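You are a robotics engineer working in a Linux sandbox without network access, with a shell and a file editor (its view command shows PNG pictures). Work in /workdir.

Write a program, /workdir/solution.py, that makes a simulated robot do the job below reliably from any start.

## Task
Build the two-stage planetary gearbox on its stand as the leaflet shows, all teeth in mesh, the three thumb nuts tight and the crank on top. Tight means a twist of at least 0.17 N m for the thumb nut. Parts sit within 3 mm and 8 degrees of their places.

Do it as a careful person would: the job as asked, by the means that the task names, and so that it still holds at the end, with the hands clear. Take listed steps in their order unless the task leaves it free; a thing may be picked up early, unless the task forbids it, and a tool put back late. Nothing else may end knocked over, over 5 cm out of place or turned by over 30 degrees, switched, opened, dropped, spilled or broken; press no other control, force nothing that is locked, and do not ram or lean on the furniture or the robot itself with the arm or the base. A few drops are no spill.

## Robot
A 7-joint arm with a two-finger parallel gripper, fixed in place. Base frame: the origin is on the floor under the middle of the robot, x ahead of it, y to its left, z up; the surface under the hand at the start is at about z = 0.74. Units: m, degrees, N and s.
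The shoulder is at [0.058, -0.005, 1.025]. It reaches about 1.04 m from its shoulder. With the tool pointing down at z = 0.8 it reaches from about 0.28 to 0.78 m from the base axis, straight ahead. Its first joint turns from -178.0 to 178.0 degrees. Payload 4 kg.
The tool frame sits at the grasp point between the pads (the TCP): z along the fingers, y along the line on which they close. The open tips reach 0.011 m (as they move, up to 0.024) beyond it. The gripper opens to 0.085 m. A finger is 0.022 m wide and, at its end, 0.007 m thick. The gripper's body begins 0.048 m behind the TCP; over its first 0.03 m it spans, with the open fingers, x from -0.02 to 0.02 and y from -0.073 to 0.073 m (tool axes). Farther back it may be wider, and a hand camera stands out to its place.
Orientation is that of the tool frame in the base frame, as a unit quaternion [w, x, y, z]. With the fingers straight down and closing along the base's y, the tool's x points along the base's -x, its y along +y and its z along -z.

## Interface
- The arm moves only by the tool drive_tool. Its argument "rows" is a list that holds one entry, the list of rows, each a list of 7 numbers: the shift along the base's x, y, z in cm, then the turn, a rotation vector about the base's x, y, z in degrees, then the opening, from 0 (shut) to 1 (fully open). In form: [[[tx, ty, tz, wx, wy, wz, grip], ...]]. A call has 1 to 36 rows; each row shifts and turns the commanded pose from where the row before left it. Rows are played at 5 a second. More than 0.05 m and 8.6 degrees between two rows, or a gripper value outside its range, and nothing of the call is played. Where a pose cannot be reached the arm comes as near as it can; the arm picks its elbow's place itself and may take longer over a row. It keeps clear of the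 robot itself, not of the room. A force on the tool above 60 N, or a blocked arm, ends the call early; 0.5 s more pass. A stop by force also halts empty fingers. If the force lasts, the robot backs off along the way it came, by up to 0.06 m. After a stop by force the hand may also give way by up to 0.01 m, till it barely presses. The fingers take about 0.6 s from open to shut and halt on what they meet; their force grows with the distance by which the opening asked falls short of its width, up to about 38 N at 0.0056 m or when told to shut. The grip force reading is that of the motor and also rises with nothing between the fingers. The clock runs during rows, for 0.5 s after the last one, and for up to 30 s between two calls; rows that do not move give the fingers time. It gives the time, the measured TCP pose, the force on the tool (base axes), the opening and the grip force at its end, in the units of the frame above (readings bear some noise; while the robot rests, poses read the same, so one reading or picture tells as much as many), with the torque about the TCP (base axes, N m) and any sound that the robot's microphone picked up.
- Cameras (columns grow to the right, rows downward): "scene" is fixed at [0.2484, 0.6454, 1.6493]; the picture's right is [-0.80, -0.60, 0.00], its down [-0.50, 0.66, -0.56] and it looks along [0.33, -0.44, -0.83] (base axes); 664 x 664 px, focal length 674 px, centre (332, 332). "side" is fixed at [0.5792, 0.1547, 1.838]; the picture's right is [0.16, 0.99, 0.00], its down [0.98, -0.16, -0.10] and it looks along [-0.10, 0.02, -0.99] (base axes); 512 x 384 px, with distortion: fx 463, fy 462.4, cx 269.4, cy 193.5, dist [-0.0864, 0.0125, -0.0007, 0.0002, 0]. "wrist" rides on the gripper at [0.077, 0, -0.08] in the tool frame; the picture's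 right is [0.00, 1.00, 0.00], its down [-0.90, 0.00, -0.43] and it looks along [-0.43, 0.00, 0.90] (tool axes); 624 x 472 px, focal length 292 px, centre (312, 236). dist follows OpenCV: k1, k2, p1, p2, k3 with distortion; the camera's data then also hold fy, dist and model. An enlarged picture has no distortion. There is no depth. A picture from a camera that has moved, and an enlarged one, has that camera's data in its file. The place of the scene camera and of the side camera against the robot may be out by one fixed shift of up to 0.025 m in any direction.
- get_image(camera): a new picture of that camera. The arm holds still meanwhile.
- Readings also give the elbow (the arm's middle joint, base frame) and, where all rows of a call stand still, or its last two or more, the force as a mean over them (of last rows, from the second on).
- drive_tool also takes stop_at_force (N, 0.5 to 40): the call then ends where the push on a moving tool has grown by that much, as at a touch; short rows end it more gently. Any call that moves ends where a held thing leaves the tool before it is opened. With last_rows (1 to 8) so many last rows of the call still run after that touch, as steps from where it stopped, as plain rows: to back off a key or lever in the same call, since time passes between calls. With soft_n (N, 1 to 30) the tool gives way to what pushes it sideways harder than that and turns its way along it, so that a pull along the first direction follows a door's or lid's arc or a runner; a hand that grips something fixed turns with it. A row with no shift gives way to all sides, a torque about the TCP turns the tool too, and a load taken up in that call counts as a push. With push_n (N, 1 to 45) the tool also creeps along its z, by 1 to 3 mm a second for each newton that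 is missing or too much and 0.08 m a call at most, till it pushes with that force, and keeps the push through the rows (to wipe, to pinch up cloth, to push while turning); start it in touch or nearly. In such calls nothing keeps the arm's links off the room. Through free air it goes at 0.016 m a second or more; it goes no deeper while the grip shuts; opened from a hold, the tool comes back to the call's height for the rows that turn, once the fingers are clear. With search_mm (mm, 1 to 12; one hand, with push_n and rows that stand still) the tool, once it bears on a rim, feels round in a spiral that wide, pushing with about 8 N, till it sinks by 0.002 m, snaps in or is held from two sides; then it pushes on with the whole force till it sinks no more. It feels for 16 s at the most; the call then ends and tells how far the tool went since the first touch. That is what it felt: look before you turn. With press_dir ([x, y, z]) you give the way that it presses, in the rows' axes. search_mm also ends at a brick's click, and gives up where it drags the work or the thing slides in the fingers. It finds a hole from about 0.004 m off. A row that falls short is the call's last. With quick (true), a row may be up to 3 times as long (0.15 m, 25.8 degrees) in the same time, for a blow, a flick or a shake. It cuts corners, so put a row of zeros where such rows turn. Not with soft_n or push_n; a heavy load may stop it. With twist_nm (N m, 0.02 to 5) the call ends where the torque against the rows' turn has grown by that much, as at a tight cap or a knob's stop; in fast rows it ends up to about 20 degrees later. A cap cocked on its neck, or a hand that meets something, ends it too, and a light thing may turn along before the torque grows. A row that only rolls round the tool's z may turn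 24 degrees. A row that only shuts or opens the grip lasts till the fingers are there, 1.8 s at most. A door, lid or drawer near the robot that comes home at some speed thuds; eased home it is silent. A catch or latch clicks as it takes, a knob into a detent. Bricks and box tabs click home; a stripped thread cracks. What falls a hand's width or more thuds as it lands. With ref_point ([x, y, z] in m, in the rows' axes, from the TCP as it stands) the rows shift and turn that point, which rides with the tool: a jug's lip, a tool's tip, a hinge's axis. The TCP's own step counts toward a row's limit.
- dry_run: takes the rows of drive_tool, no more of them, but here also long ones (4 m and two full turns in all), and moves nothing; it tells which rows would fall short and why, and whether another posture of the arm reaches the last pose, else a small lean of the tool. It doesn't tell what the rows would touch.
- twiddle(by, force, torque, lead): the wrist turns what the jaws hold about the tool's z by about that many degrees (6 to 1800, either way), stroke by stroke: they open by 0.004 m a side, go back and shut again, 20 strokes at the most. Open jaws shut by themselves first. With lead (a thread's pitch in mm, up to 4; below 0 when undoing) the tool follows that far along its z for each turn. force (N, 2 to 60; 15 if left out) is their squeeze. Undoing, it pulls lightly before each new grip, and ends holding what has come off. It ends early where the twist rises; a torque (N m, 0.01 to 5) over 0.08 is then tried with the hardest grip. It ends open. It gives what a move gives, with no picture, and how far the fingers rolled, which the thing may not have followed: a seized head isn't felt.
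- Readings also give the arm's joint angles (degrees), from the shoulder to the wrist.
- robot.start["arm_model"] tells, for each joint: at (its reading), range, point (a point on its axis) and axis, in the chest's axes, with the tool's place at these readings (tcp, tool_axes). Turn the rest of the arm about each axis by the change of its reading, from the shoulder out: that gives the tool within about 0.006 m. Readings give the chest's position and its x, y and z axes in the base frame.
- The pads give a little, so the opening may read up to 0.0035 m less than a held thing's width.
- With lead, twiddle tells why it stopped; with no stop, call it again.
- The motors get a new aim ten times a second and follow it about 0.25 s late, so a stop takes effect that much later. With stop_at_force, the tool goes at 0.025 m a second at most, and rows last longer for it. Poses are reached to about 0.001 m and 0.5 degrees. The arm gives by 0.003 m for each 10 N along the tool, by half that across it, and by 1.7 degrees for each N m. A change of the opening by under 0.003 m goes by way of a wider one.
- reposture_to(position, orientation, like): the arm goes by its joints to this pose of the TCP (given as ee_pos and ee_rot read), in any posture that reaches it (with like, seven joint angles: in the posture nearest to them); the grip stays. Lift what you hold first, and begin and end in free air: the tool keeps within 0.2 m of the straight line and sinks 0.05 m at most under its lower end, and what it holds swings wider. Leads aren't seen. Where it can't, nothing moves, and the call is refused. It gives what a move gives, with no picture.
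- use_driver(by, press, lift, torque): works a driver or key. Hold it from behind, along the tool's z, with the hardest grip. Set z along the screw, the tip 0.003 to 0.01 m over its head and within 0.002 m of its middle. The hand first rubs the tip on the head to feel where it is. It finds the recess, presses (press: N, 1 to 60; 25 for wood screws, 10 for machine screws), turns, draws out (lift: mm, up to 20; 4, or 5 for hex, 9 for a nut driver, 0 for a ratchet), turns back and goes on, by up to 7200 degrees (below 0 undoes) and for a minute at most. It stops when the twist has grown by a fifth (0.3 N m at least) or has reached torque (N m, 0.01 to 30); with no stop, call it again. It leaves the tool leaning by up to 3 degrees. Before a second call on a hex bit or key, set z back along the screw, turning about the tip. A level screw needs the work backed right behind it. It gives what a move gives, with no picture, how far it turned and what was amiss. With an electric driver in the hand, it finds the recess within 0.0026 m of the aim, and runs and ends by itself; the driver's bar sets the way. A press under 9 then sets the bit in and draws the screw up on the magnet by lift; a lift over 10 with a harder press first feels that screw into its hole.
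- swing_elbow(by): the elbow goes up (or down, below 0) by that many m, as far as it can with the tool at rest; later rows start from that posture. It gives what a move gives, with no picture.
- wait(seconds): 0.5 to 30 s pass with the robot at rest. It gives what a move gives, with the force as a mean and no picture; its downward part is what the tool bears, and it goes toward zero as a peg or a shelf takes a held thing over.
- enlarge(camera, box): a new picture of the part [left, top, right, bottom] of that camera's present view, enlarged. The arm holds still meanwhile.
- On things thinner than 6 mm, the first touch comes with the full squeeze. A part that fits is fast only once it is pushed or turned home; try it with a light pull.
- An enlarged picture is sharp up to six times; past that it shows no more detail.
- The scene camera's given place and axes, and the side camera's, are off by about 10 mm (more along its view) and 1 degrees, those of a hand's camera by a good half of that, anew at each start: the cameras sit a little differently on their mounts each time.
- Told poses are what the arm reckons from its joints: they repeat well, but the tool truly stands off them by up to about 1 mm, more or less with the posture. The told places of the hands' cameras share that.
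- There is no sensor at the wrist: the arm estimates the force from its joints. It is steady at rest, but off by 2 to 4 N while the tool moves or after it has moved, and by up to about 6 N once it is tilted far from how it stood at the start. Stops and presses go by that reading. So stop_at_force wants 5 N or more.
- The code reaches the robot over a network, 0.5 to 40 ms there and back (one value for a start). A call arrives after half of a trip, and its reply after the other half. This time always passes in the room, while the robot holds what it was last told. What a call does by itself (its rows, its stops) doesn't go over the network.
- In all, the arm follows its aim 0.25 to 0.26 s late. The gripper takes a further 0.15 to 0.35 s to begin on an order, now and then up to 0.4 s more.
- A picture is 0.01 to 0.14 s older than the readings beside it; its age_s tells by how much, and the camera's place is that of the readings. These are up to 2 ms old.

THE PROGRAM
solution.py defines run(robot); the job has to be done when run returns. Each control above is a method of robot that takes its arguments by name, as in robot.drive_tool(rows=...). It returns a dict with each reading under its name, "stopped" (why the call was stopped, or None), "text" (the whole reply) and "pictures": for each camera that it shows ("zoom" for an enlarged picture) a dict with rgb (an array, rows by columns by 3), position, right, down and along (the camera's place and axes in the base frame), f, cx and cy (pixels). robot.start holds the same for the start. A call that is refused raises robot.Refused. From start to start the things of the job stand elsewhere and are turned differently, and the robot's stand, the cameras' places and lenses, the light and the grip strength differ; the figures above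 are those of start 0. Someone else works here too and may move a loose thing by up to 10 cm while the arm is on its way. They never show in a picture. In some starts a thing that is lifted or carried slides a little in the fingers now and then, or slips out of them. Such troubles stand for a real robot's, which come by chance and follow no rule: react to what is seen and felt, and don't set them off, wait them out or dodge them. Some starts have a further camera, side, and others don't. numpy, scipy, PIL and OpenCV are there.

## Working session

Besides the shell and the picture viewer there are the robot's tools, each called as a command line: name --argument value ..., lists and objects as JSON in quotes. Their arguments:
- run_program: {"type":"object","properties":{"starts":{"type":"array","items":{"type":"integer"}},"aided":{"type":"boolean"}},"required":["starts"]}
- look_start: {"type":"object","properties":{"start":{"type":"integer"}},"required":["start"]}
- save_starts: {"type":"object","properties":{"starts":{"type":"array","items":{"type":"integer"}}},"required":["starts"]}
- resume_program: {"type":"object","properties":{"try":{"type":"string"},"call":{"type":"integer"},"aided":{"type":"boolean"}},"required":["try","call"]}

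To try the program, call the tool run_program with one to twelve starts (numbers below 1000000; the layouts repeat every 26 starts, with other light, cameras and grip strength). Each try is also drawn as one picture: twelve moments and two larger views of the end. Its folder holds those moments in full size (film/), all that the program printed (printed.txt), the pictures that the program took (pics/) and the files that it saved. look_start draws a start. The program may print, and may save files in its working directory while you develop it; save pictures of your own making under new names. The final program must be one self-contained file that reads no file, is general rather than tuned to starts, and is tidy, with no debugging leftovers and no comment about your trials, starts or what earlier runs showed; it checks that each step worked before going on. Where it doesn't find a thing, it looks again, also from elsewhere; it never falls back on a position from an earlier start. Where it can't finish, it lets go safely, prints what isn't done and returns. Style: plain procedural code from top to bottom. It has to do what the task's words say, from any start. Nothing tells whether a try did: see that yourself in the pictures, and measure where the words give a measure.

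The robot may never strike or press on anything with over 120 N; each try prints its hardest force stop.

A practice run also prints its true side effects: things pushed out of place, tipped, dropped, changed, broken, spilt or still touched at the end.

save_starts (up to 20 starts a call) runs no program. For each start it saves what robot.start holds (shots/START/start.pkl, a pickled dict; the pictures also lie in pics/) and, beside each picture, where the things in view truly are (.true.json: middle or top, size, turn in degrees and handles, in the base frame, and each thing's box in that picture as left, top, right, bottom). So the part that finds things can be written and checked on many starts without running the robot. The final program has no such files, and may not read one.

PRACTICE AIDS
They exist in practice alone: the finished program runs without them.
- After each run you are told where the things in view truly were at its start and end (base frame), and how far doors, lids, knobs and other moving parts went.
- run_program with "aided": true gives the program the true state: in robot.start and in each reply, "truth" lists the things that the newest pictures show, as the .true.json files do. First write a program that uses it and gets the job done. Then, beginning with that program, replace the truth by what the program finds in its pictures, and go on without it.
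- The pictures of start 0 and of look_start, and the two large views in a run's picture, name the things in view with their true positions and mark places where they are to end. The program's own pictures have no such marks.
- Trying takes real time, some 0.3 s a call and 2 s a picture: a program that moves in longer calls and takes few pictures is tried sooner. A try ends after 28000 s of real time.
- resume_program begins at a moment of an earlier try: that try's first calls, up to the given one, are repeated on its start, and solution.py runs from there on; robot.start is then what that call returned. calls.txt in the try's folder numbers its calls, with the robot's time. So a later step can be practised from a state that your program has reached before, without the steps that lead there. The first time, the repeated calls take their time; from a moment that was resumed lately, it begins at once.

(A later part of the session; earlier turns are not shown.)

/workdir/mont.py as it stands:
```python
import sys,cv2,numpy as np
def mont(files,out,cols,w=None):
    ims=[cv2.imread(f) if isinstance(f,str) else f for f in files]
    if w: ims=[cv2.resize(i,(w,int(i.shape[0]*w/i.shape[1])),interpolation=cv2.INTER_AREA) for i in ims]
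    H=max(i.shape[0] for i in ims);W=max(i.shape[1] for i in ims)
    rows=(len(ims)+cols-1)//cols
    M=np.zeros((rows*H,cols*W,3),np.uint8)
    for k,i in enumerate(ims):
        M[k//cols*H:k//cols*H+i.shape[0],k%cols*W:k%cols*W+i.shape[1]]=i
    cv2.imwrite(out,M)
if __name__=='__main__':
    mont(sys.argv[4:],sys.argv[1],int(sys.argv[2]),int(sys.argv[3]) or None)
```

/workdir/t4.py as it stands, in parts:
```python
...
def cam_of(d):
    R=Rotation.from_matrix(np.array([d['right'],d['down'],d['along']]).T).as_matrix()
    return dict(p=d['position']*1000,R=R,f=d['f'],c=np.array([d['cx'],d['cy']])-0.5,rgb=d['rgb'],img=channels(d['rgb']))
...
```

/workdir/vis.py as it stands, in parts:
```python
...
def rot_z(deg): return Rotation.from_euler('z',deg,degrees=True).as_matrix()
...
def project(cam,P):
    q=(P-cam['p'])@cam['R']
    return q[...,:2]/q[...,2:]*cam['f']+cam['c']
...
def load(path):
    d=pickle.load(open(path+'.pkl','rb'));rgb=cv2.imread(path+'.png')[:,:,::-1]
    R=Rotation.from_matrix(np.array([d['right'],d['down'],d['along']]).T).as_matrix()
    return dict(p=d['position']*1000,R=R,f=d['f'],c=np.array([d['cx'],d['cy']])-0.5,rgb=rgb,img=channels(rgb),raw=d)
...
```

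```bash
cd /workdir; cat runs/005*/log.txt | grep -v -E "^(elbow|joint|ft_t|gripper_f|time_s|ee_rot|width)" | sed 's/None//' | cut -c1-150
```

```text
 14 0 err [ 0.2 -0.2 -0.2] [0.1 0.2 0.2] [1.3, -2.7, 2.8] 3.4  0.0175
fast 2 0 err [ 0.5 -0.3  0.7] [ 0.1  0.1 -0.3] [1.7, -2.4, 1.2] 4.3  0.0175
  hold 1 3 err [ 0.3 -0.1  0.3] [ 0.1  0.1 -0.3] [2.2, -2.3, 1.5] 5.6  0.0175
fast 2 0 err [0.1 0.3 0.3] [ 0.1  0.1 -0.3] [3.9, -1.4, -0.2] 6.5  0.0175
  hold 1 3 err [0.3 0.2 0.6] [ 0.1  0.1 -0.3] [3.4, -0.9, 0.8] 7.8  0.0175
fast 2 0 err [ 0.2 -0.5  0.1] [-0.   0.2 -0.3] [2.5, -0.7, 1.9] 8.7  0.0175
  hold 1 3 err [ 0.  -0.6  0.5] [ 0.1  0.1 -0.3] [2.4, -1.1, 1.8] 10.0  0.0175
fast 2 0 err [-0.1 -0.5 -0. ] [ 0.1 -0.1 -0.3] [3.2, -0.2, 0.5] 10.9  0.0175
  hold 1 3 err [ 0.2 -0.4 -0. ] [ 0.1  0.1 -0.3] [3.1, 0.2, 1.6] 12.3  0.0175
fast 2 0 err [ 0.1 -0.2 -0.1] [ 0.1  0.1 -0.3] [3.2, 0.0, 2.5] 13.2  0.0175
  hold 1 3 err [ 0.2 -0.4  0.2] [ 0.1  0.1 -0.3] [3.3, -0.1, 2.5] 14.5  0.0175
fast 2 0 err [-0.2  0.2 -0.3] [ 0.1  0.2 -0.3] [2.7, 1.3, 2.6] 15.4  0.0175
  hold 1 3 err [-0.3  0.1 -0.3] [ 0.1  0.1 -0.3] [2.8, 0.9, 2.4] 16.7  0.0175
fast 2 0 err [ 0.3 -0.2  0.5] [-0.   0.2 -0.3] [1.4, -1.4, -0.8] 17.6  0.0175
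  hold 1 3 err [-0.1 -0.   0.2] [ 0.1  0.1 -0.3] [0.8, -1.5, -1.0] 18.9  0.0175
fast 2 0 err [ 0.  -0.1 -0.4] [ 0.2  0.2 -0.3] [2.9, -0.5, 2.2] 19.9  0.0175
  hold 1 3 err [ 0.1 -0.   0.3] [ 0.1  0.1 -0.3] [2.7, -0.6, 2.8] 21.2  0.0175
slow 10 2 err [0.7 0.2 0.5] [ 0.1  0.1 -0.3] [2.1, -0.7, 3.4] 24.1  0.0175
slow 10 2 err [0.4 0.5 0.5] [ 0.1  0.1 -0.3] [2.2, 0.6, 1.2] 27.0  0.0175
slow 10 2 err [-0.3  0.2  1.4] [ 0.1  0.1 -0.3] [2.6, 0.5, 1.4] 29.9  0.0175
slow 10 2 err [-0.4  0.4  1. ] [ 0.1  0.1 -0.3] [3.8, -0.5, 2.0] 32.8  0.0175
slow 10 2 err [-0.7 -0.1  0.5] [ 0.1  0.1 -0.3] [3.1, 1.2, 1.9] 35.7  0.0175
slow 10 2 err [-1.4  0.2  0.2] [ 0.1  0.1 -0.3] [1.1, -0.8, 2.1] 38.7  0.0175
slow 10 2 err [-1.4 -0.4  0.5] [ 0.1  0.1 -0.3] [1.5, -2.4, 0.3] 41.6  0.0175
slow 10 2 err [-0.7 -1.   0.9] [ 0.1  0.1 -0.3] [3.0, -0.1, 2.4] 44.5  0.0175
small 1 2 err [-0.8 -0.7  1. ] [ 0.1  0.1 -0.3] [1.5, -1.4, 2.6] 45.6  0.0175
small 1 2 err [-0.4 -0.2  1.4] [ 0.1  0.1 -0.3] [2.1, -2.2, 2.0] 46.7  0.0175
small 1 2 err [-0.9 -0.1  0.6] [ 0.1  0.1 -0.3] [3.0, -1.2, 1.2] 47.8  0.0175
small 1 2 err [-0.9 -0.9  1.1] [ 0.1  0.1 -0.3] [0.9, -1.2, 1.1] 48.9  0.0175
small 1 2 err [-0.6 -0.8  0.8] [ 0.1  0.1 -0.3] [1.0, -1.0, 1.2] 50.0  0.0175
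small 1 2 err [-0.7 -0.9  0.6] [ 0.1  0.1 -0.3] [2.3, -1.2, 0.5] 51.2  0.0175
small 1 2 err [-0.9 -0.6  0.8] [ 0.1  0.1 -0.3] [1.8, -1.3, -0.3] 52.3  0.0175
small 1 2 err [-0.4 -0.5  1.1] [ 0.1  0.1 -0.3] [2.1, -2.9, -0.1] 53.4  0.0175
 1 2 err [-1.4 -1.   0.7] [ 0.1  0.1 -0.3] [2.3, -2.1, 0.3] 54.5  0.0175
down 1 0 err [-1.3 -1.   1. ] [ 0.1  0.1 -0.3] [2.2, -2.2, 0.5] 55.2  0.0175
down 1 0 err [-1.1 -0.6  0.5] [ 0.1  0.1 -0.3] [3.3, -1.5, 1.2] 55.9  0.0175
down 1 0 err [-1.2 -0.5  0.2] [ 0.1  0.1 -0.3] [3.5, -1.9, 0.6] 56.6  0.0175
down 1 0 err [-0.8 -0.5  1. ] [ 0.1  0.1 -0.3] [3.4, -1.8, 1.0] 57.4  0.0175
down 1 0 err [-1.  -0.4  0.8] [ 0.1  0.1 -0.3] [2.2, -2.4, 0.8] 58.1  0.0175
down 1 0 err [-1.3 -0.5  0.8] [ 0.1  0.1 -0.3] [0.6, -2.5, 1.2] 58.8  0.0175
down 1 0 err [-1.3 -0.4  0.7] [ 0.1  0.1 -0.3] [0.9, -1.3, 1.0] 59.5  0.0175
down 1 0 err [-0.9 -0.5  0.3] [ 0.1  0.1 -0.3] [0.8, -1.6, 0.6] 60.2  0.0175
down 1 0 err [-0.7 -0.5  1.1] [ 0.1  0.1 -0.3] [1.4, -1.8, -0.1] 60.9  0.0175
down 1 0 err [-0.5 -0.5  0.7] [ 0.1  0.1 -0.3] [0.6, -1.4, 0.6] 61.6  0.0175
down 1 0 err [-1.  -0.7  0.8] [ 0.1  0.1 -0.3] [1.7, -1.3, 1.0] 62.3  0.0175
down 1 0 err [-0.9 -0.6  0.6] [ 0.1  0.1 -0.3] [0.8, -1.3, 1.3] 63.0  0.0175
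down 1 0 err [-1.  -0.7  0.5] [ 0.1  0.1 -0.3] [1.8, -1.9, 1.0] 63.8  0.0175
down 1 0 err [-0.9 -0.5  0.1] [ 0.1  0.1 -0.3] [1.8, -1.5, 1.4] 64.5  0.0175
down 1 0 err [-0.9 -0.4  0.2] [ 0.1  0.1 -0.3] [1.8, -0.3, 0.8] 65.2  0.0175
down 1 0 err [-1.  -0.5  0.9] [ 0.1  0.1 -0.3] [2.4, -0.7, 0.8] 65.9  0.0175
y 1 0 err [-1.  -0.5  1. ] [ 0.1  0.1 -0.3] [2.3, -0.6, 0.9] 66.6  0.0175
y 1 0 err [-1.  -0.8  1. ] [ 0.1  0.1 -0.3] [1.9, -0.7, 0.9] 67.3  0.0175
y 1 0 err [-1.  -1.1  1. ] [ 0.1  0.1 -0.3] [2.0, -0.9, 1.1] 68.0  0.0175
y 1 0 err [-1.  -1.4  1. ] [ 0.1  0.1 -0.3] [2.1, -0.9, 0.8] 68.8  0.0175
y 1 0 err [-0.8 -0.9  0.6] [ 0.1  0.1 -0.3] [3.6, -0.4, 0.7] 69.5  0.0175
y 1 0 err [-0.6 -1.3  1. ] [ 0.1  0.1 -0.3] [3.4, 0.4, 0.8] 70.2  0.0175
y 1 0 err [-0.5 -0.1  1.1] [ 0.1  0.1 -0.3] [3.4, 0.6, 0.3] 70.9  0.0175
y 1 0 err [-0.5 -0.6  0.9] [ 0.1  0.1 -0.3] [3.3, 0.9, 0.9] 71.6  0.0175
y 1 0 err [-0.5 -0.9  1. ] [ 0.1  0.1 -0.3] [3.6, 0.4, 0.8] 72.3  0.0175
y 1 0 err [-0.5 -1.2  1. ] [ 0.1  0.1 -0.3] [3.5, 0.5, 0.9] 73.0  0.0175
y 1 0 err [-1.  -0.4  1. ] [ 0.1  0.1 -0.3] [3.5, 0.9, 1.0] 73.7  0.0175
y 1 0 err [-0.9 -0.8  1.1] [ 0.1  0.1 -0.3] [3.2, 1.3, 1.1] 74.5  0.0175
x 1 0 err [-0.9 -0.8  1.1] [ 0.1  0.1 -0.3] [3.5, 1.0, 1.0] 75.2  0.0175
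x 1 0 err [-0.4 -0.3  0.8] [ 0.1  0.1 -0.3] [3.8, 1.7, 1.3] 75.9  0.0175
x 1 0 err [-0.8 -0.4  0.7] [ 0.1  0.1 -0.3] [4.0, 1.8, 1.5] 76.6  0.0175
x 1 0 err [-1.1 -0.4  0.8] [ 0.1  0.1 -0.3] [3.9, 1.9, 1.6] 77.3  0.0175
x 1 0 err [-0.9 -1.2  1.1] [ 0.1  0.1 -0.3] [3.7, 2.3, 1.7] 78.0  0.0175
x 1 0 err [-0.3 -0.6  1. ] [ 0.1  0.1 -0.3] [3.3, 1.9, 2.1] 78.7  0.0175
x 1 0 err [-0.6 -0.6  0.9] [ 0.1  0.1 -0.3] [3.2, 1.4, 1.8] 79.4  0.0175
x 1 0 err [-0.9 -0.6  0.9] [ 0.1  0.1 -0.3] [2.9, 1.4, 1.8] 80.2  0.0175
x 1 0 err [-1.2 -0.6  0.9] [ 0.1  0.1 -0.3] [2.9, 1.2, 2.1] 80.9  0.0175
x 1 0 err [-0.3 -0.8  1.1] [ 0.1  0.1 -0.3] [2.5, -0.2, 1.7] 81.6  0.0175
x 1 0 err [-0.6 -0.7  1. ] [ 0.1  0.1 -0.3] [2.3, -0.1, 1.9] 82.3  0.0175
x 1 0 err [-0.9 -0.7  1. ] [ 0.1  0.1 -0.3] [2.4, 0.2, 1.8] 83.0  0.0175
 4 0 err [-0.9 -0.8  0.9] [ 0.   0.  -0.3] [2.6, -0.4, 1.9] 84.5  0.0175
 4 2 err [-0.5 -0.3  0.8] [ 0.   0.  -0.3] [2.3, 0.7, 0.7] 86.2  0.0
 18 0 err [-0.9 -0.7 18.9] [ 0.   0.  -0.3] [2.9, 0.5, 0.9] 89.0 stopped in row 11: the force on the tool changed by as much as was asked; the command
ee_pos: [0.3891, 0.1493, 0.7639]
contact_force: [2.9, 0.5, 0.9]
[0.3891, 0.1492, 0.7639] [3.1, -0.1, 0.8]
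after 1 2 err [0.4 0.1 0.3] [ 0.   0.  -0.3] [3.4, -0.5, -0.8] 91.1  0.0
 4 2 err [ 0.1  0.4 -0.3] [ 0.   0.  -0.3] [2.5, -0.1, 0.3] 92.8  0.0149
 18 0 err [ 0.1  0.3 19.2] [ 0.   0.  -0.3] [1.2, -0.7, 1.0] 95.4 stopped in row 10: the force on the tool changed by as much as was asked; the comman
ee_pos: [0.3901, 0.1503, 0.7642]
contact_force: [1.2, -0.7, 1.0]
[0.3902, 0.1503, 0.7642] [1.1, -1.0, 0.9]
after 1 2 err [-0.5 -0.1 -0.2] [ 0.   0.  -0.3] [2.5, -1.4, 1.8] 97.5  0.0149
 4 2 err [ 0.3 -0.2  0.1] [ 0.   0.  -0.3] [3.3, -1.6, 2.4] 99.2  0.0261
 18 0 err [ 0.2  0.2 18.7] [ 0.   0.  -0.3] [0.7, -1.8, 2.0] 101.9 stopped in row 10: the force on the tool changed by as much as was asked; the comma
ee_pos: [0.3902, 0.1502, 0.7637]
contact_force: [0.7, -1.8, 2.0]
[0.3903, 0.1502, 0.7637] [0.7, -1.8, 1.6]
after 1 2 err [-0.2 -0.4  0. ] [ 0.   0.  -0.3] [-0.6, -0.5, 1.5] 104.0  0.0261
 4 2 err [ 0.2 -0.7  0.7] [ 0.   0.  -0.3] [0.3, -1.7, 2.0] 105.7  0.0429
 18 0 err [-0.3 -0.3 17.1] [ 0.   0.  -0.3] [2.2, 0.1, 2.0] 108.6 stopped in row 11: the force on the tool changed by as much as was asked; the comman
ee_pos: [0.3897, 0.1497, 0.7621]
contact_force: [2.2, 0.1, 2.0]
[0.3898, 0.1495, 0.7621] [2.2, 0.1, 1.7]
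after 1 2 err [ 0.3 -0.5 -0.1] [ 0.   0.  -0.3] [3.2, 0.9, -1.9] 110.7  0.0429
 4 2 err [0.8 0.2 0.3] [ 0.   0.  -0.3] [2.2, -1.4, -0.4] 112.4  0.0848
 18 0 err [1.  0.1 5.9] [ 0.  -0.2 -0.2] [1.3, -1.7, 1.6] 116.5 stopped in row 18: the force on the tool changed by as much as was asked; the commande
ee_pos: [0.391, 0.1501, 0.7509]
contact_force: [1.3, -1.7, 1.6]
[0.3911, 0.15, 0.7509] [1.8, -1.4, 1.5]
after 1 2 err [-0.5  0.  -0.1] [ 0.   0.  -0.3] [1.3, -2.0, 1.1] 118.6  0.0848
 5 0 err [-0.9 -0.2 -0.2] [ 0.1 -0.2 -0.2] [2.7, -1.1, 2.5] 120.1  0.0848
 14 2 err [-0.1  0.1 -1. ] [-0.1  0.  -0.1] [2.0, -0.7, 1.1] 123.8  0.0848
 14 2 err [ 0.   0.3 -0.8] [-0.1  0.  -0.2] [1.8, -0.7, 1.4] 127.6  0.0848
 14 2 err [-20.2 -60.3  19. ] [ 0.1  0.1 19.9] [2.5, 0.2, 0.9] 130.0  0.0848
```

```bash
cd /workdir; export OMP_NUM_THREADS=1 OPENBLAS_NUM_THREADS=1
cat > t5.py <<'E'
from vis import *
from mont import mont
exec(open('t4.py').read().split('ims=[]')[0])
# leaflet corners in the scene pictures of some starts (picked by hand), solved in the stand frame
obs={0:[(101,230),(299,61),(372,219),(220,382)],2:[(997-664,89),(1217-664,183),(1131-664,357),(944-664,252)],3:[(1401-1328,238),(1606-1328,111),(1675-1328,269),(1500-1328,413)],4:[(147,808-664),(361,744-664),(414,911-664),(224,1006-664)],5:[(815-664,846-664),(1031-664,782-664),(1079-664,945-664),(880-664,1033-664)]}
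st={0:([562.5,156,758],.5),2:([633.5,167.5,758],0),3:([561,7.5,758],.5),4:([595.5,47.5,758],-1.5),5:([389.5,-414.5,758],-44.5)}
for s,uv in obs.items():
    cam=cam_of(pickle.load(open(f'shots/{s}/start.pkl','rb'))['pictures']['scene']);p,a=st[s]
    def res(x):
        w=x[3];P=np.array([[x[4],w,x[5]],[x[4],-w,x[5]],[0,-w,3],[0,w,3]])@rot_z(x[2]).T+[x[0],x[1],-18]
        return (project(cam,P@rot_z(a).T+p)-uv).ravel()
    r=least_squares(res,[125,0,0,210,120,270]);print(s,r.x,np.abs(r.fun).max())
E
python3 t5.py; cd runs/005_start0;  python3 ../../mont.py ../../tmp/a.png 3 0 fing0.17.png fing0.5.png leaf0.png
```

```text
0 [135.169 -28.767   1.341 213.829 152.635 259.924] 2.6325306924779284
2 [122.865 -34.041  -0.699 209.868 160.52  265.474] 1.521838818445417
3 [117.495  -8.888  -2.873 204.885 149.068 262.993] 1.0359027436442148
4 [122.777 -51.7    -0.667 215.07  149.106 276.196] 0.7703148505567867
5 [112.458   0.221  -1.434 209.129 147.919 265.843] 0.9274345575436769
```

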